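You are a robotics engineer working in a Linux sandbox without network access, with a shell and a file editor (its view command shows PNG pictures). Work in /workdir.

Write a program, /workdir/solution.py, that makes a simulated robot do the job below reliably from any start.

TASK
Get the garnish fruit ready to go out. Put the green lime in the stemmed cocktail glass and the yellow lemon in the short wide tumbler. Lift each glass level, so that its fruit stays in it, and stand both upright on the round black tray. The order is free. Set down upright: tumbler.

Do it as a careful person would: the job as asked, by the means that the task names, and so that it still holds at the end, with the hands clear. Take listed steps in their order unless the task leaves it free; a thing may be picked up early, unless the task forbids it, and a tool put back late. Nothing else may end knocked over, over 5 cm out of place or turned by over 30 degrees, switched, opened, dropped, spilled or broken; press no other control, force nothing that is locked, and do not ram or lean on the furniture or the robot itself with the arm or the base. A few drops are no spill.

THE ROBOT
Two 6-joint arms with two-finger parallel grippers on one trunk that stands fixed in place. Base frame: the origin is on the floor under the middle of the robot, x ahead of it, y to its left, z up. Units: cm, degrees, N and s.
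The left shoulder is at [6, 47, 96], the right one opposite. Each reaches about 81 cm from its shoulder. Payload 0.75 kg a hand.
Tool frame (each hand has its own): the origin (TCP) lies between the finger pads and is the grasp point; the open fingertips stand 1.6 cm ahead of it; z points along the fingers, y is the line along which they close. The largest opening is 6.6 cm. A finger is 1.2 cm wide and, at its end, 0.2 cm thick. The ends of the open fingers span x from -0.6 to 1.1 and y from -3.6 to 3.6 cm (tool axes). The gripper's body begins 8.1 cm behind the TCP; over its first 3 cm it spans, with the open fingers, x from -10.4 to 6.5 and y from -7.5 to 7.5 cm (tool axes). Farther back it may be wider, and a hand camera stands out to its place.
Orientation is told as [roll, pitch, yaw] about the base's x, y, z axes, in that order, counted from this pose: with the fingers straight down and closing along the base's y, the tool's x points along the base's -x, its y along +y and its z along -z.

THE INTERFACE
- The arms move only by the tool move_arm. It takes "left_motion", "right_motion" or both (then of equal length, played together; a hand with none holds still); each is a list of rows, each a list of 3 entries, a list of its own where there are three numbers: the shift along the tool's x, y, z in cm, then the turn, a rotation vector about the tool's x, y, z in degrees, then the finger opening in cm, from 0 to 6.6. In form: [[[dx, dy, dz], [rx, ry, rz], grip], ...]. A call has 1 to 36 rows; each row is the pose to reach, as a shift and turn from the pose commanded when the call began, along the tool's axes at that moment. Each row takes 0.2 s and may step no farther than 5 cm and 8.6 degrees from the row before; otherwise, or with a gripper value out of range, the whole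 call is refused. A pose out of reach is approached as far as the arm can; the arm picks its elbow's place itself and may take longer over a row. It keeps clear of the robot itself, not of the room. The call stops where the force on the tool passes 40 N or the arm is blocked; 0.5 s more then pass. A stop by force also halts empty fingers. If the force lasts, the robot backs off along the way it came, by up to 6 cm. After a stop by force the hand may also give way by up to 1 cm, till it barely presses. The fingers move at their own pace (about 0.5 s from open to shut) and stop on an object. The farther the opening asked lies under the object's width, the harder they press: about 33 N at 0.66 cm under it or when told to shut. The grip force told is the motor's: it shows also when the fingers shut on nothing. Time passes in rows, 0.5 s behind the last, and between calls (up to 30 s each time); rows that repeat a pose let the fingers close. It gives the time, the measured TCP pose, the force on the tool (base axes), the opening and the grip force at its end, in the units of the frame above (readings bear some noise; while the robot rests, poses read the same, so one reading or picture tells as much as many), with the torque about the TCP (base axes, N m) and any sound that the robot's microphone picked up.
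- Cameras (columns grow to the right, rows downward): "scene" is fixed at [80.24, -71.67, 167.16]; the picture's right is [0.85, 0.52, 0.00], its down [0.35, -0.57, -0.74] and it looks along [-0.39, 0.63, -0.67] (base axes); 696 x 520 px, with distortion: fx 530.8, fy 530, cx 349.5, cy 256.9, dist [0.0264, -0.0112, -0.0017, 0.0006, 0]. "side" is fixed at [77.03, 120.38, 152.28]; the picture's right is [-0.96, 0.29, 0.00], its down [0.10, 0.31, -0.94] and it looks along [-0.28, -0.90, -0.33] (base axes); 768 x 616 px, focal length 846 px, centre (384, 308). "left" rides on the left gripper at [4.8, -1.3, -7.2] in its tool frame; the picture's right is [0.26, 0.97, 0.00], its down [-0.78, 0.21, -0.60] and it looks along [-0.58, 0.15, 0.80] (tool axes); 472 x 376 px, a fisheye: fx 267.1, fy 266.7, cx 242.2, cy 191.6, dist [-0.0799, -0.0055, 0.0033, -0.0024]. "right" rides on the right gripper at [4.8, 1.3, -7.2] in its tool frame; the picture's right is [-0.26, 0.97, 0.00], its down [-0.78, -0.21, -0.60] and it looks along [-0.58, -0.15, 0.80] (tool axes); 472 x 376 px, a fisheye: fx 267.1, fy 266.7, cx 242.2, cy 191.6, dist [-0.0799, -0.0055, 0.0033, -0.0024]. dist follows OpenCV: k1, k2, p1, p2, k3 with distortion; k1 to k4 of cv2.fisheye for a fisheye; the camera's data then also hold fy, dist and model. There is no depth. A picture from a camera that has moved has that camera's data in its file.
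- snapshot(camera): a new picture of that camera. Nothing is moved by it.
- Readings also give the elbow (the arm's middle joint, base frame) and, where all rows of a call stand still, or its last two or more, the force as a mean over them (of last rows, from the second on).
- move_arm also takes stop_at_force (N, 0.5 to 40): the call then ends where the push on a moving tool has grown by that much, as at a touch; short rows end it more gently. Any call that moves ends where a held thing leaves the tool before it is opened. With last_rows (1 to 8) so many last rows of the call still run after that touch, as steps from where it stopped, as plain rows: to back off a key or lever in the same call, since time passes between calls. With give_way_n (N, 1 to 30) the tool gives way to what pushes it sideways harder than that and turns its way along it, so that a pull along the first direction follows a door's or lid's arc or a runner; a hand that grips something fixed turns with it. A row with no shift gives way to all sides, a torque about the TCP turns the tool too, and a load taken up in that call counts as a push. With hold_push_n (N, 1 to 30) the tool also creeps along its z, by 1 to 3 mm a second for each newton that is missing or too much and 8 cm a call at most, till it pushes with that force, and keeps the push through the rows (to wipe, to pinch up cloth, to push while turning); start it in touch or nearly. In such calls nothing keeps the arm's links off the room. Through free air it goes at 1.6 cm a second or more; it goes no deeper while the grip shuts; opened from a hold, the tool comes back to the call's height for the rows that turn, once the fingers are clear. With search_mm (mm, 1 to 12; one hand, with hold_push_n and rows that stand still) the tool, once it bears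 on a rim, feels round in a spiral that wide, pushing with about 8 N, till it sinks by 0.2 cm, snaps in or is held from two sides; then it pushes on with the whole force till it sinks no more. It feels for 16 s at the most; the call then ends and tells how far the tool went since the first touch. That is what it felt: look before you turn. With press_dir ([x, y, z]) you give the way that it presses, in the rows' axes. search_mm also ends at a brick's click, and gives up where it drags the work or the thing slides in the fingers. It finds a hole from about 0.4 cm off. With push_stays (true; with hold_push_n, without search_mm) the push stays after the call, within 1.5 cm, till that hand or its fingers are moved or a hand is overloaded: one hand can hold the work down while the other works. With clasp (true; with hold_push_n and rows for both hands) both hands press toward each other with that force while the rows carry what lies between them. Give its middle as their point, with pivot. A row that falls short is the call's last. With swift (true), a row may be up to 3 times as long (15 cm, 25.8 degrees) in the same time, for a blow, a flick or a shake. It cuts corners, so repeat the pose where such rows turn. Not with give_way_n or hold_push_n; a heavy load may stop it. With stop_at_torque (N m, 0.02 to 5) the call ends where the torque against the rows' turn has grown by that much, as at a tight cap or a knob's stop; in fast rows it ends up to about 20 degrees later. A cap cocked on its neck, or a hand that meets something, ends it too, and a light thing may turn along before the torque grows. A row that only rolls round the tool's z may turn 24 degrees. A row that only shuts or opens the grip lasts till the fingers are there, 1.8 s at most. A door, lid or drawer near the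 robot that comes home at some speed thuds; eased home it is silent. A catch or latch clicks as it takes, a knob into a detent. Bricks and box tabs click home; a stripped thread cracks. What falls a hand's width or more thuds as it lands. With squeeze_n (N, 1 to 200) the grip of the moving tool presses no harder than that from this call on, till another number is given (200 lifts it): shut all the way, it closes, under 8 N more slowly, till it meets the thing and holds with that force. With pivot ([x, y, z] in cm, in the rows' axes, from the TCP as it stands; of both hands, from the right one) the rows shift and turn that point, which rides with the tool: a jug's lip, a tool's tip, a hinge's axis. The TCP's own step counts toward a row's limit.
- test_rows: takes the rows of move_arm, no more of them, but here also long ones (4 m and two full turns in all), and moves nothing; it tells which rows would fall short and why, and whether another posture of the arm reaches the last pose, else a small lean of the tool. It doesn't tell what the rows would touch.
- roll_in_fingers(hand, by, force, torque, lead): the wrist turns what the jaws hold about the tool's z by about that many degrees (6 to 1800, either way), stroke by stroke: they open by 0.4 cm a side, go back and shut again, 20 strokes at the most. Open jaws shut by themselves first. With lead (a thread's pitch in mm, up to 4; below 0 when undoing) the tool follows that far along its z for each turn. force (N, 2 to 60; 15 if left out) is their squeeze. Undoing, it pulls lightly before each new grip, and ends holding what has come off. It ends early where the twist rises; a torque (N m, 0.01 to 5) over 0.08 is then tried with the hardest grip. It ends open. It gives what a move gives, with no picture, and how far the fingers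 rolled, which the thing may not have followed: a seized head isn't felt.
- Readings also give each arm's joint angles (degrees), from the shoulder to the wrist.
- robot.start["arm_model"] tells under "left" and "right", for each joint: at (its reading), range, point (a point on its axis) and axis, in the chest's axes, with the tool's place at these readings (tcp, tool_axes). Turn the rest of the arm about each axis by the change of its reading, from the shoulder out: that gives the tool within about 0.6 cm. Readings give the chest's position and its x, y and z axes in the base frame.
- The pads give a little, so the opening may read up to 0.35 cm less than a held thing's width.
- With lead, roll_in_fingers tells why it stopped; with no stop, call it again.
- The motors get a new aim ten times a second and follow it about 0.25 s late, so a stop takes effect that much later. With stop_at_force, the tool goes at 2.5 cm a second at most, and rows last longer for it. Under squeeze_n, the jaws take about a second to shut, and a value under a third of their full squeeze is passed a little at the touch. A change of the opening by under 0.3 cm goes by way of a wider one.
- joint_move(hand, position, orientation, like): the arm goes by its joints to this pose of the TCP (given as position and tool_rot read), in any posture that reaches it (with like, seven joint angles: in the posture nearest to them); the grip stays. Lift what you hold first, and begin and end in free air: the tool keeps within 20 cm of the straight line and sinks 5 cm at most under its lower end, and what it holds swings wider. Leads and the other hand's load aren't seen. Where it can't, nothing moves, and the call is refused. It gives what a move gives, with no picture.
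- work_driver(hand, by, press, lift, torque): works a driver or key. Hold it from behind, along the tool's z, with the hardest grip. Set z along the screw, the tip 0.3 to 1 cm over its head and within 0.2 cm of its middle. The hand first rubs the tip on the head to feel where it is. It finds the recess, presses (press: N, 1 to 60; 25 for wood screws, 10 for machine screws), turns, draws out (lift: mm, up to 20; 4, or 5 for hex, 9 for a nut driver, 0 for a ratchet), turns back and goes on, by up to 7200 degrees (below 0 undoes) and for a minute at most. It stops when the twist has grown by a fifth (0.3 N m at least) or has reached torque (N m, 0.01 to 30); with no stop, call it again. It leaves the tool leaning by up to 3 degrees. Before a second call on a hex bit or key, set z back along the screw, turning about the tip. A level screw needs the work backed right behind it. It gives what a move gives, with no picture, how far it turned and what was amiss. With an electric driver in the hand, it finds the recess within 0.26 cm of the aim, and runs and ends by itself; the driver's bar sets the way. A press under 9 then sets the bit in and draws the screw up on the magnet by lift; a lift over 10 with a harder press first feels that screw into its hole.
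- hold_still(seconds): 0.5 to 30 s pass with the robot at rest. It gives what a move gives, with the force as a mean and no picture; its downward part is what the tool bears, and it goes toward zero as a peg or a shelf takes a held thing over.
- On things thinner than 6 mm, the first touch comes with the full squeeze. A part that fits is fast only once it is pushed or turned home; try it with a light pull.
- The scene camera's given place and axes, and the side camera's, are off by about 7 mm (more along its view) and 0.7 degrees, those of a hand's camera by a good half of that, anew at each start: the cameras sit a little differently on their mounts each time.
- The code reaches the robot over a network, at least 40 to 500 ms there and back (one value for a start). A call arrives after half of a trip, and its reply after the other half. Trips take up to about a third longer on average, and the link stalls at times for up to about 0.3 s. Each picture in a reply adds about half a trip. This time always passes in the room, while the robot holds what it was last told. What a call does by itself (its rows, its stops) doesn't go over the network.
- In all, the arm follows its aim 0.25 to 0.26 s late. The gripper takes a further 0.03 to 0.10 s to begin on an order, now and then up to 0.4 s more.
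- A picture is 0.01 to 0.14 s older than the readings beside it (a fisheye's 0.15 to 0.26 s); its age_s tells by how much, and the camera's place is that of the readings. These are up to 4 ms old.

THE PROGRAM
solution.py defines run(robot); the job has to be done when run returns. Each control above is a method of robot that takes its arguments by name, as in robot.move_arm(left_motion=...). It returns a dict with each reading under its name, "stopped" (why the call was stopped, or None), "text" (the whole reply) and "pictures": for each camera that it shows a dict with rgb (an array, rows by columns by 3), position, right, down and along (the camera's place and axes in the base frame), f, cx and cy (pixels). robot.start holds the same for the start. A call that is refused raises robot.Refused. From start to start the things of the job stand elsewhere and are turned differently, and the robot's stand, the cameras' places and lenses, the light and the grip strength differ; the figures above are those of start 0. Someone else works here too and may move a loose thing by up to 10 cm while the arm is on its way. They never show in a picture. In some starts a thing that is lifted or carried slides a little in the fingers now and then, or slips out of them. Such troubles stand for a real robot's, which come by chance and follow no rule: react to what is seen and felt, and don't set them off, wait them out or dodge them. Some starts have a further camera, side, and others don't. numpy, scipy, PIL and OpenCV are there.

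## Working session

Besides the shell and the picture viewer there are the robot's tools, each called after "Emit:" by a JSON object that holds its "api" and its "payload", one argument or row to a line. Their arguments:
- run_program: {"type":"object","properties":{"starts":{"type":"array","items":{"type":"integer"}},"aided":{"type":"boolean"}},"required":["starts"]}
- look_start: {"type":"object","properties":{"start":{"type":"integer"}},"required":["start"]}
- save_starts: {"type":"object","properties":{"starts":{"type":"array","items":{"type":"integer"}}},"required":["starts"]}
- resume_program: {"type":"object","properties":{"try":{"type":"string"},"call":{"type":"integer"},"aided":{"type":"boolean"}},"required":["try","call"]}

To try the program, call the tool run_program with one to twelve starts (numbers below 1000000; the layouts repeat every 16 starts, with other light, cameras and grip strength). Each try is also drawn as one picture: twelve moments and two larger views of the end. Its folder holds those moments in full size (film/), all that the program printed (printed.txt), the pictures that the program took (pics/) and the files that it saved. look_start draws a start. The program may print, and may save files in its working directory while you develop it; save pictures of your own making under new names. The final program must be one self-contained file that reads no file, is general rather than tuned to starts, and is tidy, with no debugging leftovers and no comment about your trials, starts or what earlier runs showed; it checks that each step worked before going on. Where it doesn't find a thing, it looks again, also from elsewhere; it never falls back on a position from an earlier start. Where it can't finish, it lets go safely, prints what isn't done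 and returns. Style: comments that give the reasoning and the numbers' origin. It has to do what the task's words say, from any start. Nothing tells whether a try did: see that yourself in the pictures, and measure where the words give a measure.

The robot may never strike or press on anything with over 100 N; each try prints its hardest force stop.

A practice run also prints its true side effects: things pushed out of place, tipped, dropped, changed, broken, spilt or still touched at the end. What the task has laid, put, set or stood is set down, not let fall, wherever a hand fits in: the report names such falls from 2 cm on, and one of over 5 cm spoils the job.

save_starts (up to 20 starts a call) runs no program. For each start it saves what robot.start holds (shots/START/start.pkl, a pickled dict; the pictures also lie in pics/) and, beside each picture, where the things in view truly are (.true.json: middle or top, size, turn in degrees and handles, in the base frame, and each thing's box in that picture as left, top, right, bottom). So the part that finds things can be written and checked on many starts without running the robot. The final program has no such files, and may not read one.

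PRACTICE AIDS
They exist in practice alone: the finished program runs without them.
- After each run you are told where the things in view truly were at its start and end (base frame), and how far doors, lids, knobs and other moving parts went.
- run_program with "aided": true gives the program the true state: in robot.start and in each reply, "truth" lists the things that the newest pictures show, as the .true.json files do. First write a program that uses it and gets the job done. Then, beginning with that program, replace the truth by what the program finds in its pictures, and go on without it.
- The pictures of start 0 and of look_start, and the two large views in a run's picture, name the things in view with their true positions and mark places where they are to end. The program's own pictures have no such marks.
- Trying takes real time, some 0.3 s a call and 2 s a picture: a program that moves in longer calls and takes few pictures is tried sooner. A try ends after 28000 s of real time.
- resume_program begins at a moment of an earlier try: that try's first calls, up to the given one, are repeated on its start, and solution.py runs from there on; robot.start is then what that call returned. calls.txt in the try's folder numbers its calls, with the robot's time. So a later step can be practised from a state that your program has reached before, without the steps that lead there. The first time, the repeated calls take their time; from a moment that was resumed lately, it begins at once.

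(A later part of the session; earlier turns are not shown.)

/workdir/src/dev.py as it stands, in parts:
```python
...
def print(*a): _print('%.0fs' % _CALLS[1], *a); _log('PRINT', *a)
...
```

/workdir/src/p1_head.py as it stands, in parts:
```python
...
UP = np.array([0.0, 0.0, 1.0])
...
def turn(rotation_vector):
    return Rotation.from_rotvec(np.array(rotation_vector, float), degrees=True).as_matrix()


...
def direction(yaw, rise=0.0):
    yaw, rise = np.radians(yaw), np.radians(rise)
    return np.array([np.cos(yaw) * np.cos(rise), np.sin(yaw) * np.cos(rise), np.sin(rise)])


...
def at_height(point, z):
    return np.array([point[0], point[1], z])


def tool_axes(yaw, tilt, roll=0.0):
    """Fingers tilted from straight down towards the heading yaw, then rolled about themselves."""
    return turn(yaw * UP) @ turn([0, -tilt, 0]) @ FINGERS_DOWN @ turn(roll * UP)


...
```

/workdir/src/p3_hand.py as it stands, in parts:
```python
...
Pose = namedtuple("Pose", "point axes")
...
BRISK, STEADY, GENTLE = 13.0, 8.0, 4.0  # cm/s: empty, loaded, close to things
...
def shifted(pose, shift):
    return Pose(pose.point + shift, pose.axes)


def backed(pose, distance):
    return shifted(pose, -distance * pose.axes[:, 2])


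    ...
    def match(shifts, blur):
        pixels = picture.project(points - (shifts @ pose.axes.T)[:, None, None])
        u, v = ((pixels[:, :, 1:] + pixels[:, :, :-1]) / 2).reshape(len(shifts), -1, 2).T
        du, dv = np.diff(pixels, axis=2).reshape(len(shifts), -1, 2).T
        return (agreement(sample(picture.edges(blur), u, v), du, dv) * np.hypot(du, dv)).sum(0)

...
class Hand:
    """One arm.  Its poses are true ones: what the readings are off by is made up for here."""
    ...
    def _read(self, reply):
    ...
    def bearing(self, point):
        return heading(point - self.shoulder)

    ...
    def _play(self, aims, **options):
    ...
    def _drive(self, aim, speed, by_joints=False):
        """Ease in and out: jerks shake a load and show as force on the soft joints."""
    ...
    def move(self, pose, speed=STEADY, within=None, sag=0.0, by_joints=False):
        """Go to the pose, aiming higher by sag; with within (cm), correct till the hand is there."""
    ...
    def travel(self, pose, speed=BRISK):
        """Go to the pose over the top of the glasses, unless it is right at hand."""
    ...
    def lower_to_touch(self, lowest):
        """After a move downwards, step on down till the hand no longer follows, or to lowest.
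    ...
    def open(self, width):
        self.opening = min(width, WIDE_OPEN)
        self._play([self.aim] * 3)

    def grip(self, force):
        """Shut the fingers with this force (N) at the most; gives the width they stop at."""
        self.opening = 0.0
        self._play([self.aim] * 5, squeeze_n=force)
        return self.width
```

```bash
cd /workdir && sed -n 40,72p src/e2.py | cut -c1-220; cut -c1-250 runs/003_start4/printed.txt | grep -n -i -E "cock|coupe|rim" | sed -n 1,30p
```

```text
    a.go(a.cp+d,tag='align')
    a.go(a.cp-[0,0,4],step=1,tag='down')
    for k in range(6): a.go(a.cp-[0,0,.5],step=.25,hold=2,tag='down')
    a.go(grip=a.w+.9,hold=3,tag='open'); snap(robot,'right','side')
    a.go(a.cp+[0,0,8],step=1.5,tag='up')
    carry(robot,a,'cocktail glass',4.9,104,10,-1,0.5)
    a.go([30,-47,116],tool_axes(0,0),grip=6.6,tag='home')
    a=L
    c=C(a,'lemon'); az=a.az(c); yaw=az+wrap(thing(a.r,'lemon')['yaw']-az,180)
    R=tool_axes(yaw,40)
    a.go(c+[0,0,15],R,hold=8,tag='high'); snap(robot,'left'); c=C(a,'lemon')
    g=c-1.2*unit(yaw)-0.8*R[:,2]
    a.go(g-7*R[:,2],R,tag='pre'); snap(robot,'left')
    a.go(g,R,step=1,tag='at'); a.go(a.cp+(g-a.p),tag='fix'); snap(robot,'left','side')
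    a.go(grip=0,hold=4,squeeze_n=15,tag='shut'); snap(robot,'left')
    a.go(a.cp+[0,0,17],tag='up')
    c=C(a,'tumbler'); az=a.az(c)
    sg=np.sign(wrap(yaw-az))
    a.go(None,tool_axes(az+sg*110,0),tag='turn')
    R=tool_axes(az-sg*25,45,180)
    a.go([c[0],c[1],109],R,hold=3,tag='over'); snap(robot,'left','side')
    d=C(a,'tumbler')-C(a,'lemon'); d[2]=0
    a.go(a.cp+d,tag='align')
    a.go(a.cp-[0,0,4],step=1,tag='down')
    d=C(a,'tumbler')-C(a,'lemon'); d[2]=-3
    a.go(a.cp+d,step=1,tag='align'); snap(robot,'left')
    for k in range(7): a.go(a.cp-[0,0,.5],step=.25,hold=2,tag='down')
    snap(robot,'left','side')
    a.go(grip=a.w+.7,hold=3,tag='open'); snap(robot,'left','side')
    a.go(a.cp+[0,0,8],step=1.5,tag='up'); snap(robot,'left')
    a.go(a.cp+[-5,0,5],tool_axes(az+sg*90,0),tag='turn')
    carry(robot,a,'tumbler',3.8,99.2,3,1,0.8)
    a.go([30,47,116],tool_axes(0,0),grip=6.6,tag='home'); snap(robot,'scene','side')
```

```bash
cd /workdir && sed -n 1,30p src/e2.py | cut -c1-220; cut -c1-250 runs/003_start4/printed.txt | sed -n 18,45p; python -c "import mujoco" 2>&1
```

```text
def run(robot):
    try: go(robot)
    finally: dump()
def snap(robot,*cams):
    for c in cams: keep('snap', robot.snapshot(camera=c))
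def unit(az): return np.array([np.cos(np.radians(az)), np.sin(np.radians(az)), 0])
def C(a,name): return np.array(thing(a.r,name)['centre'])
def wrap(x,p=360): return (x+p/2)%p-p/2
def carry(robot,a,name,rad,top,lean,sgn,depth):
    c=C(a,name); az=a.az(c)
    R=turn(unit(az),-sgn*lean)@tool_axes(az,25)
    a.go([c[0],c[1],top+8],R,grip=2.0,tag='over glass'); a.go(hold=8,tag='wait'); c=C(a,name)
    g=c+sgn*rad*unit(az+90); g[2]=top-depth
    a.go(g+[0,0,5],R,tag='pre'); snap(robot,a.side)
    a.go(g,R,step=1,tag='in'); a.go(a.cp+(g-a.p),tag='fix'); snap(robot,a.side)
    a.go(grip=0,hold=4,squeeze_n=200,tag='shut'); snap(robot,a.side,'side')
    a.go(a.cp+[0,0,2],step=0.7,tag='lift')
    a.go(a.cp+[0,0,2.5],step=0.7,tag='lift'); snap(robot,a.side,'side')
    T=C(a,'round tray'); d=T+unit(a.az(T)+180)*9
    az2=a.az(d); g2=d+sgn*rad*unit(az2+90); g2[2]=a.cp[2]
    a.go(g2,turn(UP,az2-az)@R,step=1.5,tag='carry'); snap(robot,a.side,'side')
    for k in range(9): a.go(a.cp-[0,0,.5],step=.25,hold=2,tag='down')
    a.go(grip=2.0,hold=3,tag='open'); snap(robot,a.side,'side')
    a.go(a.cp+[0,0,8],step=1,tag='up')
def go(robot):
    L, a = Arm(robot, 'left'), Arm(robot, 'right')
    a.watch=('lime','cocktail glass'); L.watch=('lemon','tumbler')
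    c=C(a,'lime'); az=a.az(c); yaw=az+wrap(thing(a.r,'lime')['yaw']-az,180)
    R=tool_axes(yaw,0)
    a.go(c+[0,0,20],R,tag='high')
```

```bash
cd /workdir && grep CAL runs/008_start0/log.txt; cat > src/x0.py <<'EOF'

np.set_printoptions(suppress=True, precision=1)
class Px:
    def __init__(s, r): s.r, s.Refused, s.T = r, r.Refused, {}; s.take(r.start)
    def take(s, r):
        for t in r.get('truth') or []: s.T[t['name']] = t
        return r
    def move_arm(s, **k): return s.take(s.r.move_arm(**k))
    def snapshot(s, **k): return s.take(s.r.snapshot(**k))
def setup(robot, offsets):
    h = Hand.__new__(Hand); h.robot = Px(robot); h.side = 'right'; h.outward = -1
    h.shoulder = np.array([6, -47, 96.]); h.offsets = np.array(offsets); h.opening = 6.6; h._read(robot.start); h.aim = h.home = h.reading
    return h
def foot(h): return at_height(h.robot.T['cocktail glass']['centre'], 90.)
def show(h, tag):
    g, l = h.robot.T['cocktail glass'], h.robot.T['lime']
    print(tag, h.reading.point, 'w', h.width, g['centre'], g['tilt'], 'lime', np.subtract(l['centre'], g['centre']))
    return g['tilt']
def lift(h, z):
    p = h.pose
    for k in range(12):
        d = z - (h.height - p.point[2])
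        if d < .25: break
        h._drive(shifted(h.aim, min(d, 2) * UP), GENTLE)
def slack(h):
    h.opening = h.width + .32
    try: h._play([h.aim] * 6)
    except Setback as e: print(e)
    return show(h, ' slack')
EOF
cat > src/x1.py <<'EOF'
def run(robot):
    h = setup(robot, OFF); h.aim = Pose(h.reading.point - [.7, 0, -1.7], h.reading.axes)
    for lean, depth, z, drop in ((12, 2.6, 2, 0), (22, 2.6, 2, 0), (22, 1.9, 2, 0), (22, 2.6, 3, 1), (22, 2.6, 4, 1), (22, 2.0, 4, 1), (22, 2.6, 4.8, 1)):
        f = foot(h); yaw = h.bearing(f); side = -1; tilt = 25
        axes = turn(-lean * side * direction(yaw)) @ tool_axes(yaw, tilt)
        wall = f + 4.85 * direction(yaw + 90 * side) + (14 - depth / 2) * UP
        g = Pose(wall + axes @ [-.4, 0, depth / 2 / np.cos(np.radians(tilt)) - 1.6], axes)
        h.opening = 2.0
        h.move(backed(g, 6), within=.4); h.move(g, GENTLE, within=.2); h.grip(200); show(h, 'grip %s %s' % (lean, depth))
        p = h.pose
        lift(h, z); show(h, ' up')
        if drop:
            if slack(h) > 5: return
        else:
            h.move(p, GENTLE)
        h.open(2.0); h.move(backed(g, 7), GENTLE)
EOF
cat > mkx.sh <<'EOF'
#!/bin/bash
cd /workdir; cat src/p1_head.py src/p2_vision.py src/p3_hand.py src/x0.py > solution.py
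echo "OFF = $(grep CAL runs/008_start0/log.txt | sed 's/.*array(//; s/).*//')" >> solution.py; cat src/$1.py >> solution.py; grep ^OFF solution.py
EOF
chmod +x mkx.sh; ./mkx.sh x1
```

```text
 14  18.2 CAL tray err [-0.14 -0.39 -1.3 ] shift [-0.27 -0.83  0.  ] [array([ 0.8 ,  1.21, -2.47,  0.96,  0.18]), array([-0.21,  0.11,  0.58,  1.66,  0.43])]
OFF = [-0.21,  0.11,  0.58,  1.66,  0.43]
```

Emit:
{"api": "resume_program", "payload": {
  "try": "008_start0",
  "call": 139,
  "aided": true
}}

```text
start 0: the program ran to its end; ended at 250 s after 42 calls; force stops 0; side effects: cocktail glass tipped; picture: runs/012_start0/film.png
truly, at the start (base frame, cm): lime middle [48.1, -21.9, 92.3], turned 10.0 degrees; cocktail glass middle [64.2, -32.6, 97.0], turned 32.0 degrees; lemon middle [53.8, 31.3, 92.8], turned -168.0 degrees; tumbler middle [66.7, 25.4, 94.6], turned 123.0 degrees; round tray middle [56.0, 0.0, 91.3], turned -90.0 degrees; plastic cup middle [50.0, 66.0, 94.4], turned -90.0 degrees; sponge middle [47.0, -66.0, 91.6]; plastic cup middle [46.0, 76.0, 94.4], turned 60.0 degrees; plastic cup middle [61.0, 66.0, 94.4], turned 10.0 degrees; plastic cup middle [57.0, 75.0, 94.4], turned -40.0 degrees
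truly, at the end (base frame, cm): lime middle [57.2, -45.3, 92.3], turned 0.0 degrees; cocktail glass middle [62.3, -32.3, 94.4], turned -19.0 degrees; lemon middle [52.4, 7.0, 94.7], turned 168.0 degrees; tumbler middle [52.4, 6.9, 95.0], turned 124.0 degrees; round tray middle [56.0, 0.0, 91.3], turned -90.0 degrees; lane five send button middle [72.9, -34.4, 90.2], slid to -0.0 (shut 0.0, open 0.2); lane four send button middle [71.1, -11.1, 90.2], slid to -0.0 (shut 0.0, open 0.2); lane six send button middle [76.3, -57.7, 90.2], slid to -0.0 (shut 0.0, open 0.2); plastic cup middle [50.0, 66.0, 94.4], turned -90.0 degrees; sponge middle [47.0, -66.0, 91.6]; plastic cup middle [46.0, 76.0, 94.4], turned 60.0 degrees; plastic cup middle [61.0, 66.0, 94.4], turned 10.0 degrees; plastic cup middle [57.0, 75.0, 94.4], turned -40.0 degrees
truly, parts that move: lane two send button slides from 0 (shut) to 2 (open) mm: -0 at the start, -0 to -0 on the way, -0 at the end; lane three send button slides from 0 (shut) to 2 (open) mm: -0 at the start, -0 to -0 on the way, -0 at the end; lane five send button slides from 0 (shut) to 2 (open) mm: -0 at the start, -0 to -0 on the way, -0 at the end; lane four send button slides from 0 (shut) to 2 (open) mm: -0 at the start, -0 to -0 on the way, -0 at the end; lane one send button slides from 0 (shut) to 2 (open) mm: -0 at the start, -0 to -0 on the way, -0 at the end; lane six send button slides from 0 (shut) to 2 (open) mm: -0 at the start, -0 to -0 on the way, -0 at the end
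grip 12 2.6 [ 65.6 -37.5 103.9] w 0.49 [63.9, -32.4, 97.4] 3 lime [0.1 0.  4.6]
 up [ 65.5 -37.4 106. ] w 0.49 [63.8, -32.5, 99.5] 3 lime [0.1 0.1 4.6]
grip 22 2.6 [ 65.6 -37.6 103.3] w 0.54 [63.9, -32.3, 97.9] 8 lime [ 0.  -0.5  4.6]
 up [ 65.6 -37.6 105.2] w 0.54 [63.9, -32.3, 99.8] 8 lime [ 0.  -0.5  4.5]
grip 22 1.9 [ 65.4 -36.4 104.3] w 0.26 [63.8, -29.4, 98.9] 20 lime [ 1.5 -3.2  4.2]
 up [ 65.2 -36.4 106.7] w 0.26 [63.7, -29.5, 101.2] 20 lime [ 1.4 -3.1  4.2]
grip 22 2.6 [ 60.8 -35.4 102.8] w 0.0 [62.3, -32.3, 94.4] 83 lime [ -5.1 -13.   -2.1]
 up [ 60.8 -35.4 106.2] w 0.0 [62.3, -32.3, 94.4] 83 lime [ -5.1 -13.   -2.1]
 slack [ 60.8 -35.4 106.2] w 0.41 [62.3, -32.3, 94.4] 83 lime [ -5.1 -13.   -2.1]
```

```bash
cd /workdir && sed -i 's/in ((12, 2.6, 2, 0).*:$/in ((12, 2.6, 3, 1), (12, 2.6, 4, 1), (12, 3.2, 4, 1), (8, 2.6, 4, 1), (3, 1.8, 4, 1), (12, 2.6, 4.8, 1)):/' src/x1.py && ./mkx.sh x1
```

```text
OFF = [-0.21,  0.11,  0.58,  1.66,  0.43]
```

Emit:
{"api": "resume_program", "payload": {
  "try": "008_start0",
  "call": 139,
  "aided": true
}}

```text
start 0: the program ran to its end; ended at 214 s after 21 calls; force stops 0; side effects: cocktail glass is still touched; picture: runs/013_start0/film.png
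truly, at the start (base frame, cm): lime middle [48.1, -21.9, 92.3], turned 10.0 degrees; cocktail glass middle [64.2, -32.6, 97.0], turned 32.0 degrees; lemon middle [53.8, 31.3, 92.8], turned -168.0 degrees; tumbler middle [66.7, 25.4, 94.6], turned 123.0 degrees; round tray middle [56.0, 0.0, 91.3], turned -90.0 degrees; plastic cup middle [50.0, 66.0, 94.4], turned -90.0 degrees; sponge middle [47.0, -66.0, 91.6]; plastic cup middle [46.0, 76.0, 94.4], turned 60.0 degrees; plastic cup middle [61.0, 66.0, 94.4], turned 10.0 degrees; plastic cup middle [57.0, 75.0, 94.4], turned -40.0 degrees
truly, at the end (base frame, cm): lime middle [64.5, -33.1, 102.1], turned 34.0 degrees; cocktail glass middle [64.4, -34.0, 97.5], turned 36.0 degrees; lemon middle [52.4, 7.0, 94.7], turned 168.0 degrees; tumbler middle [52.4, 6.9, 95.0], turned 124.0 degrees; round tray middle [56.0, 0.0, 91.3], turned -90.0 degrees; lane five send button middle [72.9, -34.4, 90.2], slid to -0.0 (shut 0.0, open 0.2); lane six send button middle [76.3, -57.7, 90.2], slid to -0.0 (shut 0.0, open 0.2); lane four send button middle [71.1, -11.1, 90.2], slid to -0.0 (shut 0.0, open 0.2); plastic cup middle [50.0, 66.0, 94.4], turned -90.0 degrees; sponge middle [47.0, -66.0, 91.6]; plastic cup middle [46.0, 76.0, 94.4], turned 60.0 degrees; plastic cup middle [61.0, 66.0, 94.4], turned 10.0 degrees; plastic cup middle [57.0, 75.0, 94.4], turned -40.0 degrees
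truly, parts that move: lane five send button slides from 0 (shut) to 2 (open) mm: -0 at the start, -0 to -0 on the way, -0 at the end; lane four send button slides from 0 (shut) to 2 (open) mm: -0 at the start, -0 to -0 on the way, -0 at the end; lane six send button slides from 0 (shut) to 2 (open) mm: -0 at the start, -0 to -0 on the way, -0 at the end
grip 12 2.6 [ 65.5 -37.3 103.7] w 0.53 [64.0, -32.6, 97.1] 0 lime [0.5 0.6 4.8]
 up [ 65.5 -37.4 106.7] w 0.53 [64.0, -32.7, 100.0] 0 lime [0.4 0.5 4.8]
 slack [ 65.6 -37.4 106.7] w 0.85 [63.9, -32.8, 97.0] 0 lime [0.2 0.5 4.7]
grip 12 2.6 [ 65.2 -37.  102.8] w 0.73 [63.9, -32.9, 97.1] 2 lime [0.2 0.2 4.7]
 up [ 64.9 -37.3 106.9] w 0.59 [63.8, -34.0, 100.6] 11 lime [-0.3  0.9  4.6]
 slack [ 64.9 -37.4 107.3] w 1.0 [64.4, -34.0, 97.5] 10 lime [0.1 0.9 4.6]
```

```bash
cd /workdir && cat > src/x1.py <<'EOF'
def run(robot):
    h = setup(robot, OFF); h.aim = Pose(h.reading.point - [.7, 0, -1.7], h.reading.axes)
    for lean, depth, z, tilt in ((8, 2.2, 4, 25), (8, 2.6, 4, 25), (8, 1.8, 4, 25), (12, 2.6, 4, 25), (3, 1.8, 4, 25), (8, 2.6, 4, 40), (8, 2.2, 4.8, 25), (12, 2.6, 4.8, 25), (8, 3.0, 4.8, 25), (8, 1.8, 4.8, 40)):
        f = foot(h); yaw = h.bearing(f); side = -1
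        axes = turn(-lean * side * direction(yaw)) @ tool_axes(yaw, tilt)
        wall = f + 4.9 * direction(yaw + 90 * side) + (14 - depth / 2) * UP
        g = Pose(wall + axes @ [-.4, 0, depth / 2 / np.cos(np.radians(tilt)) - 1.6], axes)
        h.opening = 2.0
        h.move(backed(g, 6), within=.4); h.move(backed(g, 1.8), GENTLE, within=.3); h.open(1.0); h.move(g, GENTLE, sag=h.sag); z0 = h.height; h.grip(200); show(h, 'grip %s %s %s (%.1f)' % (lean, depth, tilt, z0 - g.point[2]))
        lift(h, z); show(h, ' up')
        slack(h)
        h.open(2.0); h.move(backed(g, 9), GENTLE)
        if h.robot.T['cocktail glass']['tilt'] > 5: return
EOF
./mkx.sh x1
```

```text
OFF = [-0.21,  0.11,  0.58,  1.66,  0.43]
```

Emit:
{"api": "resume_program", "payload": {
  "try": "008_start0",
  "call": 139,
  "aided": true
}}

```text
start 0: the program ran to its end; ended at 287 s after 67 calls; force stops 0; side effects: cocktail glass tipped; lime on the floor; cocktail glass was dropped, not set down; cocktail glass was let fall 6 cm into its place; picture: runs/014_start0/film.png
truly, at the start (base frame, cm): lime middle [48.1, -21.9, 92.3], turned 10.0 degrees; cocktail glass middle [64.2, -32.6, 97.0], turned 32.0 degrees; lemon middle [53.8, 31.3, 92.8], turned -168.0 degrees; tumbler middle [66.7, 25.4, 94.6], turned 123.0 degrees; round tray middle [56.0, 0.0, 91.3], turned -90.0 degrees; plastic cup middle [50.0, 66.0, 94.4], turned -90.0 degrees; sponge middle [47.0, -66.0, 91.6]; plastic cup middle [46.0, 76.0, 94.4], turned 60.0 degrees; plastic cup middle [61.0, 66.0, 94.4], turned 10.0 degrees; plastic cup middle [57.0, 75.0, 94.4], turned -40.0 degrees
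truly, at the end (base frame, cm): lime middle [-0.3, -85.6, 2.1], turned -133.0 degrees; cocktail glass middle [55.9, -35.8, 94.4], turned 2.0 degrees; lemon middle [52.4, 7.0, 94.7], turned 168.0 degrees; tumbler middle [52.4, 6.9, 95.0], turned 124.0 degrees; round tray middle [56.0, 0.0, 91.3], turned -90.0 degrees; lane five send button middle [72.9, -34.4, 90.2], slid to -0.0 (shut 0.0, open 0.2); lane six send button middle [76.3, -57.7, 90.2], slid to -0.0 (shut 0.0, open 0.2); lane four send button middle [71.1, -11.1, 90.2], slid to -0.0 (shut 0.0, open 0.2); plastic cup middle [50.0, 66.0, 94.4], turned -90.0 degrees; sponge middle [47.0, -66.0, 91.6]; plastic cup middle [46.0, 76.0, 94.4], turned 60.0 degrees; plastic cup middle [61.0, 66.0, 94.4], turned 10.0 degrees; plastic cup middle [57.0, 75.0, 94.4], turned -40.0 degrees
truly, parts that move: lane five send button slides from 0 (shut) to 2 (open) mm: -0 at the start, -0 to -0 on the way, -0 at the end; lane four send button slides from 0 (shut) to 2 (open) mm: -0 at the start, -0 to -0 on the way, -0 at the end; lane six send button slides from 0 (shut) to 2 (open) mm: -0 at the start, -0 to -0 on the way, -0 at the end
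grip 8 2.2 25 (0.4) [ 65.8 -37.3 103.8] w 0.48 [64.3, -32.6, 97.0] 0 lime [1.1 0.  4.9]
 up [ 65.7 -37.4 107.8] w 0.49 [64.2, -32.8, 100.9] 1 lime [1.1 0.2 4.9]
 slack [ 65.8 -37.4 107.8] w 0.77 [64.0, -32.8, 97.0] 0 lime [ 0.5 -0.6  4.8]
grip 8 2.6 25 (0.5) [ 65.7 -37.4 103.4] w 0.59 [64.4, -32.8, 97.0] 0 lime [0.4 0.4 4.6]
 up [ 65.5 -37.5 107.4] w 0.59 [64.1, -33.1, 100.8] 2 lime [0.4 0.5 4.6]
 slack [ 65.6 -37.5 107.8] w 0.99 [64.1, -33.3, 97.0] 0 lime [-0.1  0.3  4.7]
grip 8 1.8 25 (0.6) [ 65.6 -38.2 104.1] w 0.32 [64.7, -32.5, 97.4] 9 lime [ 0.1 -1.3  4.6]
 up [ 65.5 -38.2 108. ] w 0.34 [64.5, -32.6, 101.3] 8 lime [ 0.1 -1.2  4.6]
 slack [ 65.5 -38.2 108. ] w 0.66 [64.4, -31.3, 97.0] 0 lime [-0.3 -0.8  4.6]
grip 12 2.6 25 (0.4) [ 66.3 -36.  103.3] w 0.49 [64.5, -31.5, 97.0] 0 lime [-0.3 -0.7  4.6]
 up [ 66.1 -36.  107.4] w 0.49 [64.3, -31.8, 100.8] 3 lime [-0.4 -0.6  4.7]
 slack [ 66.  -36.  107.5] w 0.77 [64.3, -32.2, 97.0] 0 lime [0.  0.2 4.6]
grip 3 1.8 25 (0.6) [ 65.9 -36.9 104.4] w 0.24 [64.7, -32.2, 97.0] 1 lime [-0.1  0.1  4.7]
 up [ 65.8 -36.9 108.5] w 0.24 [64.5, -32.4, 101.0] 1 lime [0.  0.2 4.7]
 slack [ 65.8 -36.9 108.5] w 0.48 [55.9, -35.8, 94.4] 83 lime [-52.8 -49.9 -91.5]
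```

```bash
cd /workdir; cat > src/x2.py <<'EOF'
def run(robot):
    h = setup(robot, OFF); h.aim = Pose(h.reading.point - [.7, 0, -1.7], h.reading.axes)
    for i, (z0, pitch, z) in enumerate(((2.7, 30, 3.7), (2.7, 30, 4.3), (3.3, 28, 3.7), (3.3, 28, 4.3), (2.7, 30, 4.8), (4, 26, 3.7), (3.3, 28, 4.8), (4, 26, 4.3), (4, 26, 4.8))):
        f = foot(h); yaw = h.bearing(f) - 45
        g = Pose(f + z0 * UP - .3 * direction(yaw), tool_axes(yaw, 90 - pitch))
        h.opening = 4.0
        if i == 0: h.travel(backed(g, 10))
        h.move(backed(g, 3), within=.4); h.move(g, GENTLE, within=.2); h.grip(200); show(h, 'grip %s %s' % (z0, pitch))
        lift(h, z); show(h, ' up')
        slack(h)
        h.move(shifted(g, UP), GENTLE); h.open(4.0); h.move(backed(g, 4), GENTLE)
        if h.robot.T['cocktail glass']['tilt'] > 5: return
EOF
./mkx.sh x2
```

```text
OFF = [-0.21,  0.11,  0.58,  1.66,  0.43]
```

Emit:
{"api": "resume_program", "payload": {
  "try": "008_start0",
  "call": 139,
  "aided": true
}}

```text
start 0: the program ran to its end; ended at 229 s after 27 calls; force stops 0; side effects: cocktail glass tipped; cocktail glass is still touched; picture: runs/015_start0/film.png
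truly, at the start (base frame, cm): lime middle [48.1, -21.9, 92.3], turned 10.0 degrees; cocktail glass middle [64.2, -32.6, 97.0], turned 32.0 degrees; lemon middle [53.8, 31.3, 92.8], turned -168.0 degrees; tumbler middle [66.7, 25.4, 94.6], turned 123.0 degrees; round tray middle [56.0, 0.0, 91.3], turned -90.0 degrees; plastic cup middle [50.0, 66.0, 94.4], turned -90.0 degrees; sponge middle [47.0, -66.0, 91.6]; plastic cup middle [46.0, 76.0, 94.4], turned 60.0 degrees; plastic cup middle [61.0, 66.0, 94.4], turned 10.0 degrees; plastic cup middle [57.0, 75.0, 94.4], turned -40.0 degrees
truly, at the end (base frame, cm): lime middle [75.9, -41.8, 92.4], turned 55.0 degrees; cocktail glass middle [60.6, -30.1, 94.4], turned 51.0 degrees; lemon middle [52.4, 7.0, 94.7], turned 168.0 degrees; tumbler middle [52.4, 6.9, 95.0], turned 124.0 degrees; round tray middle [56.0, 0.0, 91.3], turned -90.0 degrees; lane five send button middle [72.9, -34.4, 90.2], slid to -0.0 (shut 0.0, open 0.2); lane four send button middle [71.1, -11.1, 90.2], slid to -0.0 (shut 0.0, open 0.2); lane six send button middle [76.3, -57.7, 90.2], slid to -0.0 (shut 0.0, open 0.2); plastic cup middle [50.0, 66.0, 94.4], turned -90.0 degrees; sponge middle [47.0, -66.0, 91.6]; plastic cup middle [46.0, 76.0, 94.4], turned 60.0 degrees; plastic cup middle [61.0, 66.0, 94.4], turned 10.0 degrees; lane three send button middle [70.7, 12.0, 90.2], slid to -0.0 (shut 0.0, open 0.2); plastic cup middle [57.0, 75.0, 94.4], turned -40.0 degrees
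truly, parts that move: lane five send button slides from 0 (shut) to 2 (open) mm: -0 at the start, -0 to -0 on the way, -0 at the end; lane four send button slides from 0 (shut) to 2 (open) mm: -0 at the start, -0 to -0 on the way, -0 at the end; lane six send button slides from 0 (shut) to 2 (open) mm: -0 at the start, -0 to -0 on the way, -0 at the end; lane three send button slides from 0 (shut) to 2 (open) mm: -0 at the start, -0 to -0 on the way, -0 at the end
grip 2.7 30 [ 64.2 -32.2  92.6] w 0.44 [64.2, -32.7, 97.0] 0 lime [1.1 0.2 4.8]
 up [ 64.1 -32.3  96.4] w 0.44 [64.3, -32.7, 100.6] 3 lime [1.3 0.3 4.8]
 slack [ 64.2 -32.3  97. ] w 0.7 [64.9, -33.3, 97.8] 21 lime [ 2.7 -1.2  4.1]
grip 2.7 30 [ 61.9 -30.9  92.4] w 0.42 [61.8, -31.3, 97.0] 0 lime [0.  0.  4.6]
 up [ 61.6 -31.   96.5] w 0.36 [61.3, -31.3, 99.0] 2 lime [ 0.2 -0.1  4.6]
 slack [ 61.6 -30.9  97.1] w 0.7 [62.4, -31.9, 95.5] 85 lime [ 14.  -10.2  -3.1]
```

```bash
cd /workdir; cat > src/x1.py <<'EOF'
def run(robot):
    h = setup(robot, OFF); h.aim = Pose(h.reading.point - [.7, 0, -1.7], h.reading.axes)
    f0 = foot(h); out = []
    def state(): return np.array([h.robot.T['cocktail glass']['centre'][2] - h.height, h.robot.T['cocktail glass']['tilt'], h.width * 10])
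    for i in range(24):
        lean, depth, z, tilt = 9, 2.6, 4, 25
        f = foot(h); yaw = h.bearing(f); side = -1
        axes = turn(-lean * side * direction(yaw)) @ tool_axes(yaw, tilt)
        wall = f + 4.9 * direction(yaw + 90 * side) + (14 - depth / 2) * UP
        g = Pose(wall + axes @ [-.4, 0, depth / 2 / np.cos(np.radians(tilt)) - 1.6], axes)
        h.opening = 2.0
        h.move(backed(g, 4), within=.4); h.move(backed(g, 1.8), GENTLE, within=.3); h.open(1.0); h.move(g, GENTLE, sag=h.sag); z0 = h.height - g.point[2]; h.grip(200); a = state()
        try:
            lift(h, z); b = state()
            d = f0 + [-4, 5 * (-1) ** i, 0] - f
            h._drive(shifted(h.aim, d), STEADY); c = state()
            h.move(shifted(g, d + 1.5 * UP), GENTLE); h.lower_to_touch(g.point[2] - 1)
            print(i, '%.1f' % z0, a, *([b, c] if (np.abs(c - a) > [.3, 4, 1]).any() else [c[1]]))
        except Setback as e:
            print(i, a, str(e)[:60]); show(h, ' ')
        h.open(2.0); h.move(shifted(h.pose, 6 * UP), GENTLE)
        if h.robot.T['cocktail glass']['tilt'] > 5: return
EOF
./mkx.sh x1
```

```text
OFF = [-0.21,  0.11,  0.58,  1.66,  0.43]
```

Emit:
{"api": "resume_program", "payload": {
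  "try": "008_start0",
  "call": 139,
  "aided": true
}}

```text
start 0: the program crashed; ended at 733 s after 381 calls; force stops 0; side effects: cocktail glass tipped; cocktail glass was let fall 4 cm into its place; picture: runs/016_start0/film.png
truly, at the start (base frame, cm): lime middle [48.1, -21.9, 92.3], turned 10.0 degrees; cocktail glass middle [64.2, -32.6, 97.0], turned 32.0 degrees; lemon middle [53.8, 31.3, 92.8], turned -168.0 degrees; tumbler middle [66.7, 25.4, 94.6], turned 123.0 degrees; round tray middle [56.0, 0.0, 91.3], turned -90.0 degrees; plastic cup middle [50.0, 66.0, 94.4], turned -90.0 degrees; sponge middle [47.0, -66.0, 91.6]; plastic cup middle [46.0, 76.0, 94.4], turned 60.0 degrees; plastic cup middle [61.0, 66.0, 94.4], turned 10.0 degrees; plastic cup middle [57.0, 75.0, 94.4], turned -40.0 degrees
truly, at the end (base frame, cm): lime middle [57.7, -19.9, 92.4], turned 24.0 degrees; cocktail glass middle [62.8, -31.7, 94.3], turned 18.0 degrees; lemon middle [52.4, 7.0, 94.7], turned 168.0 degrees; tumbler middle [52.4, 6.9, 95.0], turned 124.0 degrees; round tray middle [56.0, 0.0, 91.3], turned -90.0 degrees; lane five send button middle [72.9, -34.4, 90.2], slid to -0.0 (shut 0.0, open 0.2); lane four send button middle [71.1, -11.1, 90.2], slid to -0.0 (shut 0.0, open 0.2); lane six send button middle [76.3, -57.7, 90.2], slid to -0.0 (shut 0.0, open 0.2); plastic cup middle [50.0, 66.0, 94.4], turned -90.0 degrees; plastic cup middle [46.0, 76.0, 94.4], turned 60.0 degrees; sponge middle [47.0, -66.0, 91.6]; plastic cup middle [61.0, 66.0, 94.4], turned 10.0 degrees; plastic cup middle [57.0, 75.0, 94.4], turned -40.0 degrees
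truly, parts that move: lane five send button slides from 0 (shut) to 2 (open) mm: -0 at the start, -0 to -0 on the way, -0 at the end; lane four send button slides from 0 (shut) to 2 (open) mm: -0 at the start, -0 to -0 on the way, -0 at the end; lane six send button slides from 0 (shut) to 2 (open) mm: -0 at the start, -0 to -0 on the way, -0 at the end; sugar syrup pump slides from 0 (shut) to 18 (open) mm: -0 at the start, -0 to -0 on the way, -0 at the end
0 0.5 [-6.5  0.   5.9] [-6.9  2.   4.9] [-7.5  4.   5.1]
1 0.8 [-6.7  1.   4.9] 3.0
2 0.5 [-6.6  1.   5.3] [-7.   5.   4.9] [-7.   5.   4.9]
3 0.7 [-6.6  1.   5.3] [-6.7  1.   5.3] [-6.6  4.   4.2]
4 0.6 [-6.7  0.   5.3] 2.0
5 0.9 [-6.8  1.   3.9] 3.0
6 0.9 [-6.7  3.   4.4] 4.0
7 1.4 [-6.9  6.   2.4] [-8.2  3.   2.4] [-8.9  3.   2.4]
8 [-6.2  1.   6.1] stopped in row 2 (right hand): the held thing left the tool;
  [ 62.3 -42.  107.2] w 0.0 [62.9, -36.7, 97.0] 0 lime [ 0.2 -0.1  4.7]
9 1.4 [-7.1  3.   4.2] [-6.8  6.   4.1] [-6.8  8.   4.1]
10 0.2 [-6.2  0.   6.6] [-6.5  4.   6.1] [-6.6  5.   6.1]
11 1.3 [-7.1  4.   3.2] 8.0
12 0.2 [-6.2  0.   7. ] [-6.9  8.   5.9] [-6.9  8.   5.9]
13 0.4 [-6.4  0.   5.9] 2.0
14 0.3 [-6.3  0.   6.1] [-7.2  6.   4.4] [-7.2  7.   4.4]
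15 0.5 [-6.5  0.   5.9] [-7.   5.   5.4] [-6.8  5.   5.4]
16 0.4 [-6.4  0.   5.4] [-6.8  5.   5.1] [-6.8  6.   5.1]
17 0.5 [-6.4  0.   5.8] [-7.   7.   4.9] [-7.   6.   4.9]
18 0.5 [-6.5  0.   5.9] 3.0
19 [-6.9  6.   2.4] stopped in row 1 (right hand): the held thing left the tool;
  [ 62.  -32.4 108.6] w 0.0 [62.8, -31.7, 94.3] 84 lime [-5.1 11.8 -1.9]
Traceback (most recent call last):
  File "solution.py", line 863, in run
    h.open(2.0); h.move(shifted(h.pose, 6 * UP), GENTLE)
                 ~~~~~~^^^^^^^^^^^^^^^^^^^^^^^^^^^^^^^^^
  File "solution.py", line 765, in move
    raise Setback(f"the {self.side} hand cannot reach that far")
<run_path>.Setback: the right hand cannot reach that far
```

```bash
cd /workdir; awk '$1>=28 && $1<=54' runs/008_start2/log.txt | cut -c1-200 | sed 's/  */ /g'; echo;  awk '$1>=52 && $1<=61' runs/008_start5/log.txt | cut -c1-200 | sed 's/  */ /g'
```

```text
 28 41.7 l fill/reach_fruit 3 [42.8 21.8 95.6] e [-0. -0.1 -1.9] F8 w 6.59 q [-36 100 -60] 
 29 41.7 P14 hand lemon err [ 0.26 -0.57 0.11] yaw -1 rise 1/0 mis 0.011
 30 43.4 l fill/reach_fruit 4 [43.7 23.5 92.6] e [ 0.1 -0.2 -0.9] F17 w 6.59 q [-36 93 -58] 
 31 44.7 l fill/reach_fruit 3 [43.6 23.7 92.8] e [ 0.1 -0.1 -1.6] F23 w 6.59 q [-36 93 -58] 
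 32 45.8 l fill/reach_fruit 2 [43.5 23.9 93.2] e [-0.1 0.1 -1.9] F10 w 6.59 q [-36 94 -59] 
 33 46.9 l fill/reach_fruit 2 [43.7 23.8 93.8] e [-0.1 0.2 -1.6] F10 w 6.59 q [-36 95 -59] 
 34 49.3 l fill grip 5 [43.7 23.7 94. ] e [-0. 0.1 -1.4] F1 w 5.4 q [-36 96 -59] 
 35 52.2 l close_in/find_glass 11 [ 41.9 25.5 108. ] e [ 0.3 -0.4 -2. ] F10 w 5.4 q [-40 115 -74] lemo[42.3, 27.6, 106.9, 4] 
 36 58.0 l close_in/find_glass 26 [ 52.6 21.5 108. ] e [ 0.5 -0.4 -2. ] F29 w 5.43 q [-8 77 11] lemo[52.3, 21.5, 105.7, 65] 
 37 59.5 l close_in/find_glass 4 [ 53.4 20.9 106.7] e [-0.1 -0.2 0.2] F8 w 5.43 q [-8 71 12] lemo[53.2, 20.9, 104.4, 67] 
 38 59.5 P15 hand tumbler 0.39(+0.08) err [ 0.67 0.36 -0.25]
 38 59.5 P15 hand lemon err [ 0.67 -0. 0.29] yaw -1 rise 61/67 mis 0.011
 39 62.2 l insert/close_in 9 [ 58.6 30.9 106.3] e [ 0.4 -0.3 -2. ] F21 w 5.4 q [ 18 35 -29] lemo[59.3, 30.9, 104.5, 91] 
 40 64.1 l insert/close_in 5 [ 58.4 31.1 104.3] e [ 0.2 -0.1 -1. ] F13 w 5.4 q [ 22 30 -33] lemo[59.1, 31.1, 102.4, 92] 
 41 65.3 l insert/close_in 3 [ 58.1 31.2 104. ] e [ 0.1 -0.1 -2.3] F11 w 5.4 q [ 21 31 -33] lemo[58.8, 31.3, 102.1, 91] 
 42 66.6 l insert/close_in 3 [ 58.2 31.3 105. ] e [ 0.1 -0.1 -2.6] F11 w 5.4 q [ 20 33 -31] lemo[59.0, 31.3, 103.1, 90] 
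 43 66.6 P16 hand tumbler 0.20(+0.08) err [-0.07 -0.29 -0.03]
 44 66.6 P16 hand lemon err [ 0.45 -0.55 0.19] yaw 84 rise 81/90 mis 0.013
 45 68.7 l fill/insert 4 [ 58.5 31.4 106.4] e [ 0.4 -0.2 -1.3] F15 w 5.4 q [ 45 35 -62] lemo[59.4, 31.4, 104.8, 98] 
 46 69.9 l fill/insert 3 [ 58. 31.5 104.9] e [ 0.2 -0.2 -1.5] F18 w 5.4 q [ 48 34 -66] lemo[58.9, 31.5, 103.2, 97] 
 47 72.4 l fill/insert 9 [ 58.1 31.4 101.1] e [-0. -0.2 0.3] F6 w 5.4 q [ 63 29 -83] lemo[59.1, 31.4, 99.4, 99] 
 48 73.4 l fill/insert 2 [ 58.1 31.4 100.9] e [-0. -0.2 0.5] F6 w 5.4 q [ 64 28 -84] lemo[59.1, 31.5, 99.2, 99] 
 49 74.7 l fill/insert 2 [ 58.2 31.4 100.6] e [ 0. -0.2 0.5] F6 w 5.4 q [ 65 28 -85] lemo[59.2, 31.5, 98.9, 99] 
 50 75.7 l fill/insert 2 [ 58.2 31.4 100.6] e [ 0.1 -0.2 0.8] F8 w 5.4 q [ 66 28 -87] 
 51 76.8 l fill/insert 2 [ 58.3 31.4 100.5] e [ 0.2 -0.2 1.2] F9 w 5.4 q [ 68 28 -88] 
 52 77.8 l fill/insert 2 [ 58.4 31.4 100.5] e [ 0.3 -0.1 1.5] F13 w 5.4 q [ 69 27 -90] lemo[59.4, 31.6, 98.8, 100] 
 53 79.5 l fill/insert 2 [ 58.2 31.6 100.2] e [0.1 0.1 0.5] F4 w 3.16 q [ 66 27 -87] lemo[58.9, 30.5, 94.3, 109] stopped in row 2 (left hand): the held thing left the tool; the commanded pose is n
 54 81.8 l fill 8 [ 58.5 31.9 108.4] e [ 0.3 0.3 -1.6] F9 w 0.0 q [ 42 37 -58] 

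 52 87.2 l fill/insert 2 [ 65.1 36.1 105.5] e [ 0.5 0.1 -2.3] F23 w 4.98 q [-23 34 28] lemo[66.1, 34.6, 104.7, 93] 
 53 90.0 l fill/insert 10 [ 65.2 36.3 101.3] e [0.1 0.2 0.2] F6 w 4.98 q [-36 25 43] lemo[66.2, 34.3, 100.4, 95] 
 54 91.2 l fill/insert 2 [ 65.2 36.2 100.8] e [0. 0.1 0.1] F6 w 4.98 q [-37 24 44] lemo[66.1, 34.2, 99.9, 95] 
 55 92.5 l fill/insert 2 [ 65.2 36.1 100.5] e [0.1 0.1 0.2] F5 w 4.98 q [-38 24 45] lemo[66.2, 34.2, 99.6, 95] 
 56 93.7 l fill/insert 2 [ 65.2 36.2 100.1] e [0.1 0.1 0.1] F6 w 4.98 q [-39 24 46] lemo[66.2, 34.2, 99.2, 94] 
 57 95.0 l fill/insert 2 [ 65.3 36.1 100. ] e [0.1 0. 0.4] F9 w 4.98 q [-40 23 47] 
 58 96.2 l fill/insert 2 [ 65.3 36. 100. ] e [0.2 0. 0.7] F11 w 4.98 q [-41 22 48] lemo[66.2, 34.0, 99.1, 94] tumb[66.3, 34.9, 94.7, 2] 
 59 97.4 l fill/insert 2 [ 65.3 36. 100. ] e [0.2 0. 1.1] F10 w 4.98 q [-41 22 49] 
 60 99.0 l fill/insert 2 [65.2 35.9 99.8] e [ 0.1 -0.2 0.2] F2 w 2.96 q [-39 22 47] lemo[66.6, 34.7, 95.4, 85] stopped in row 2 (left hand): the held thing left the tool; the commanded pose is no
 61 101.7 l fill 8 [ 65.3 35.7 108.3] e [ 0.1 -0.2 -1.7] F9 w 0.0 q [-19 37 24] 
```

```bash
cd /workdir && for d in runs/008_start*; do echo -n "${d#runs/008_} "; awk '/serve grip/{f=1} /serve open/{if(f==1)f=2} f==1 && /hand lemon/' $d/log.txt | sed 's/.*err \[ *//; s/\] yaw.*mis 0/ m/; s/  */,/g' | tr '\n' ' '; echo; done
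```

```text
start0 -0.63,-0.49,0.89,m.019 -0.62,-0.48,0.93,m.019 -0.73,-0.31,0.86,m.035 -0.7,-0.48,0.63,m.037 -0.72,-0.39,0.68,m.029 -0.78,-0.26,0.81,m.031 -0.57,-0.26,0.97,m.026 
start10 -0.14,-0.12,0.08,m.025 -0.12,-0.08,0.2,m.026 -0.14,-0.,0.36,m.019 -0.07,0.04,0.31,m.021 -0.15,0.16,0.31,m.022 -0.08,0.14,0.27,m.026 -0.01,0.28,0.39,m.027 
start12 -0.25,-0.05,0.49,m.025 -0.23,-0.06,0.43,m.026 -0.04,-0.23,0.05,m.012 -0.09,-0.1,0.55,m.013 -0.09,-0.06,0.63,m.010 -0.46,-0.19,0.7,m.012 -0.52,-0.12,0.72,m.009 
start13 1.12,-0.45,-1.03,m.031 0.75,-0.08,-0.11,m.037 0.34,-0.06,0.15,m.021 0.19,-0.13,0.28,m.018 0.12,-0.15,0.31,m.020 0.1,-0.44,0.6,m.024 0.07,-0.29,0.45,m.025 -0.01,-0.26,0.43,m.015 
start14 0.37,-0.6,0.1,m.031 0.35,-0.59,0.1,m.027 -0.05,-0.36,0.42,m.040 0.21,-0.52,0.31,m.027 0.13,-0.67,0.24,m.026 -0.09,-0.49,0.78,m.029 
start15 -0.31,-0.38,0.55,m.008 -0.31,-0.37,0.57,m.008 -0.36,-0.45,0.54,m.016 1.13,-1.21,-0.8,m.018 0.96,-1.3,-0.51,m.019 0.75,-1.47,-0.59,m.025 -0.13,-0.14,0.54,m.012 -0.11,-0.2,0.5,m.012 
start2 0.47,-0.36,-0.91,m.022 0.5,-0.41,-0.99,m.021 0.27,-0.23,-0.3,m.020 0.28,-0.4,-0.76,m.021 0.3,-0.63,-1.05,m.027 0.27,-0.31,-0.42,m.031 0.23,-0.35,-0.44,m.025 0.4,0.16,0.09,m.017 0.32,0.25,0.32,m.011 
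start4 0.18,-0.14,0.33,m.022 0.15,-0.11,0.39,m.021 -0.06,-0.12,0.46,m.032 -0.05,-0.3,0.43,m.045 -0.07,-0.36,0.46,m.037 -0.13,-0.37,0.52,m.036 -0.16,-0.31,0.45,m.045 
start5 0.58,0.83,-0.72,m.028 0.59,0.84,-0.69,m.029 0.46,0.76,-0.77,m.017 0.45,0.81,-0.68,m.020 0.47,0.93,-0.68,m.026 0.5,0.9,-0.59,m.018 0.55,1.02,-0.68,m.025 0.62,1.13,-0.6,m.033 0.7,1.11,-0.77,m.028 
start6 -0.06,-0.1,0.51,m.014 -0.08,-0.13,0.5,m.015 ,71,120.3,P25,hand,lemon 0.6,0.33,-0.31,m.018 0.66,0.34,-0.37,m.017 0.08,0.06,0.51,m.008 0.55,0.23,-0.16,m.019 0.43,0.01,-0.02,m.032 0.09,0.06,0.35,m.026 0.27,-0.05,0.19,m.029 
start8 0.26,-0.03,-0.44,m.008 0.26,-0.05,-0.45,m.008 0.47,-0.15,0.08,m.031 0.4,-0.22,0.1,m.031 0.09,0.06,-0.22,m.012 0.06,0.22,-0.01,m.012 0.11,0.4,0.05,m.010 0.11,0.45,0.58,m.010 
start9 -0.08,0.27,0.05,m.026 -0.07,0.28,0.04,m.026 -0.08,0.41,0.42,m.010 -0.15,0.33,0.22,m.017 -0.22,0.52,0.31,m.014 -0.14,0.66,0.39,m.016 -0.05,0.69,0.4,m.008 -0.05,0.75,0.46,m.006 
```

```bash
cd /workdir && cat > t16.py <<'EOF'
import re,sys,glob,numpy as np
for d in sorted(glob.glob('runs/'+sys.argv[1])):
    out=[]; z0=None
    for l in open(d+'/log.txt'):
        m=re.match(r'\s*(\d+)\s+([\d.]+) ([lr]) (\S*) (\w*) ?(\d+) \[([^]]*)\] e \[([^]]*)\].* w ([\d.]+)',l)
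        if not m: continue
        p=np.array(m[7].split(),float); e=np.array(m[8].split(),float)
        if m[4]=='serve' and m[5]=='grip': z0=p[2]; q=p; out.append('\n %s %s w%s (%.1f)'%(d[14:],m[3],m[9],-e[2]))
        elif 'hold_at' in m[4]: out.append('%s%.1f(%.1f)'%('>' if np.linalg.norm((p-q)[:2])>1 else '',p[2]-z0,-e[2])); q=p
    print(*out,end='')
EOF
python t16.py '008*'
```

```text
 0 l w0.88 (-0.7) 3.1(1.2) 4.2(1.2) >1.6(3.9) 4.4(4.1) >4.8(3.9) >5.1(3.6) >4.9(3.5) >4.7(3.6) 1.0(1.6) 
 0 r w0.68 (0.2) 1.0(3.4) 4.8(2.8) 4.8(2.1)
 10 l w0.6 (-0.4) 2.2(2.0) 4.5(1.8) >4.1(1.9) >4.1(2.0) >4.9(1.3) >4.5(1.0) >4.1(1.2) 1.9(0.4) 
 10 r w0.7 (0.1) 1.6(2.8) 4.4(2.7) >4.5(2.4) >4.8(1.8) >5.5(0.5) >4.1(0.6) >4.3(0.6) >4.0(0.8) 1.9(0.4)
 12 l w0.42 (-0.4) 2.2(2.1) 4.3(2.1) >4.6(1.8) >4.6(1.9) >4.6(1.9) >4.9(1.4) >5.1(0.8) 2.4(0.0) 
 12 r w0.7 (-0.0) 2.4(1.8) 4.1(1.9) >4.5(1.5) >4.7(1.0) >4.8(0.3) >4.1(0.4) >4.1(0.4) >4.0(0.6) >4.1(0.6) 2.2(0.0)
 13 l w0.3 (0.5) 3.6(1.1) 4.4(1.0) >2.6(2.5) 3.8(3.0) >4.6(2.6) >4.3(2.5) >4.3(2.4) >4.4(2.2) >5.6(0.8) 1.8(0.5) 
 13 r w0.68 (0.0) 1.4(2.8) 4.2(2.9) >4.7(2.3) >4.4(2.2) >4.5(1.9) >5.2(1.0) >4.7(0.5) >4.2(0.5) >4.1(0.6) 2.3(-0.0)
 14 l w0.57 (-0.4) 2.3(1.9) 4.0(2.1) >5.4(0.9) >4.5(0.6) >3.9(0.9) >4.3(0.7) 1.8(0.4) 
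 14 r w0.67 (0.1) 1.8(2.5) 4.2(2.6) >5.1(1.7) >4.3(1.7) >4.3(1.6) >4.2(1.7) >4.3(1.6) 2.4(-0.1)
 15 l w0.3 (-0.4) 2.9(1.3) 4.0(1.5) >3.7(2.0) 3.9(2.4) >4.5(2.2) 5.3(2.5) >6.3(1.8) >6.4(0.8) >5.5(0.6) >4.1(0.7) 2.1(0.2) 
 15 r w0.69 (0.2) 1.9(2.5) 4.1(2.5) >4.3(2.4) >4.9(1.6) >5.2(0.6) >4.1(0.6) >4.1(0.7) 2.2(0.0)
 2 l w0.46 (-1.1) 3.6(0.7) 4.7(0.2) >2.3(2.2) 3.9(2.4) >4.5(2.1) >4.4(1.9) >4.4(1.9) >4.4(1.6) >4.6(1.2) >5.2(0.2) 2.7(-0.5) 
 2 r w0.7 (0.1) 2.2(2.2) 4.2(2.2) >4.9(1.5) >4.4(1.4) >4.4(1.3) >5.0(0.5) >4.4(0.4) >4.2(0.4) 2.4(-0.1)
 4 l w0.76 (-0.4) 2.2(2.0) 3.7(2.6) >5.2(1.6) >5.2(0.9) >4.4(1.1) >4.4(1.1) >4.3(1.2) 1.9(0.7) 
 4 r w0.69 (-0.0) 2.3(1.9) 4.1(2.0) >4.8(1.4) >4.4(1.2) >4.2(1.2) >4.1(1.3) >4.5(1.0) >4.6(0.6) 2.3(-0.0)
 5 l w0.68 (-1.2) 3.7(0.5) >2.1(2.6) 3.7(3.2) >5.0(2.5) >4.3(2.4) >4.3(2.3) >4.3(2.2) >4.1(2.3) >4.6(1.9) 2.6(-0.2) 
 5 r w0.68 (0.1) 1.7(2.6) 4.2(2.6) >4.9(2.0) >4.9(1.3) >5.1(0.4) >4.2(0.4) >4.1(0.5) >4.1(0.5) >4.2(0.5) 2.3(-0.0)
 6 l w0.31 (-0.4) 2.6(1.6) 4.0(1.7) >5.7(0.2) 
 6 l w0.48 (-0.4) 2.3(1.9) 4.3(1.9) >5.5(0.7) >4.2(0.7) >4.2(0.8) >4.2(0.8) >4.1(0.9) 2.0(0.3) 
 6 r w0.7 (-0.1) 2.4(1.8) 4.1(1.8) >4.6(1.3) >4.9(0.6) >4.4(0.4) >4.2(0.4) >4.1(0.5) 2.4(-0.2)
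 8 l w0.4 (-0.5) 3.0(1.2) 4.2(1.2) >3.6(1.8) >4.1(2.0) >4.2(2.0) >5.3(1.0) >4.5(0.7) >4.1(0.8) 2.2(0.1) 
 8 r w0.68 (0.1) 2.4(1.8) 4.1(1.9) >4.8(1.3) >4.3(1.2) >4.3(1.1) >4.8(0.5) >4.1(0.5) >4.1(0.6) 2.2(0.1)
 9 l w0.48 (-0.1) 2.5(1.8) 4.8(1.2) >2.8(2.7) 3.8(3.1) >4.6(2.7) >4.4(2.6) >4.4(2.4) >5.0(1.6) >4.9(1.0) 1.8(0.5) 
 9 r w0.68 (0.1) 2.8(1.5) 4.2(1.5) >5.2(0.4) >4.1(0.5) >4.3(0.4) >4.1(0.5) >4.1(0.7) 2.3(-0.0)
```

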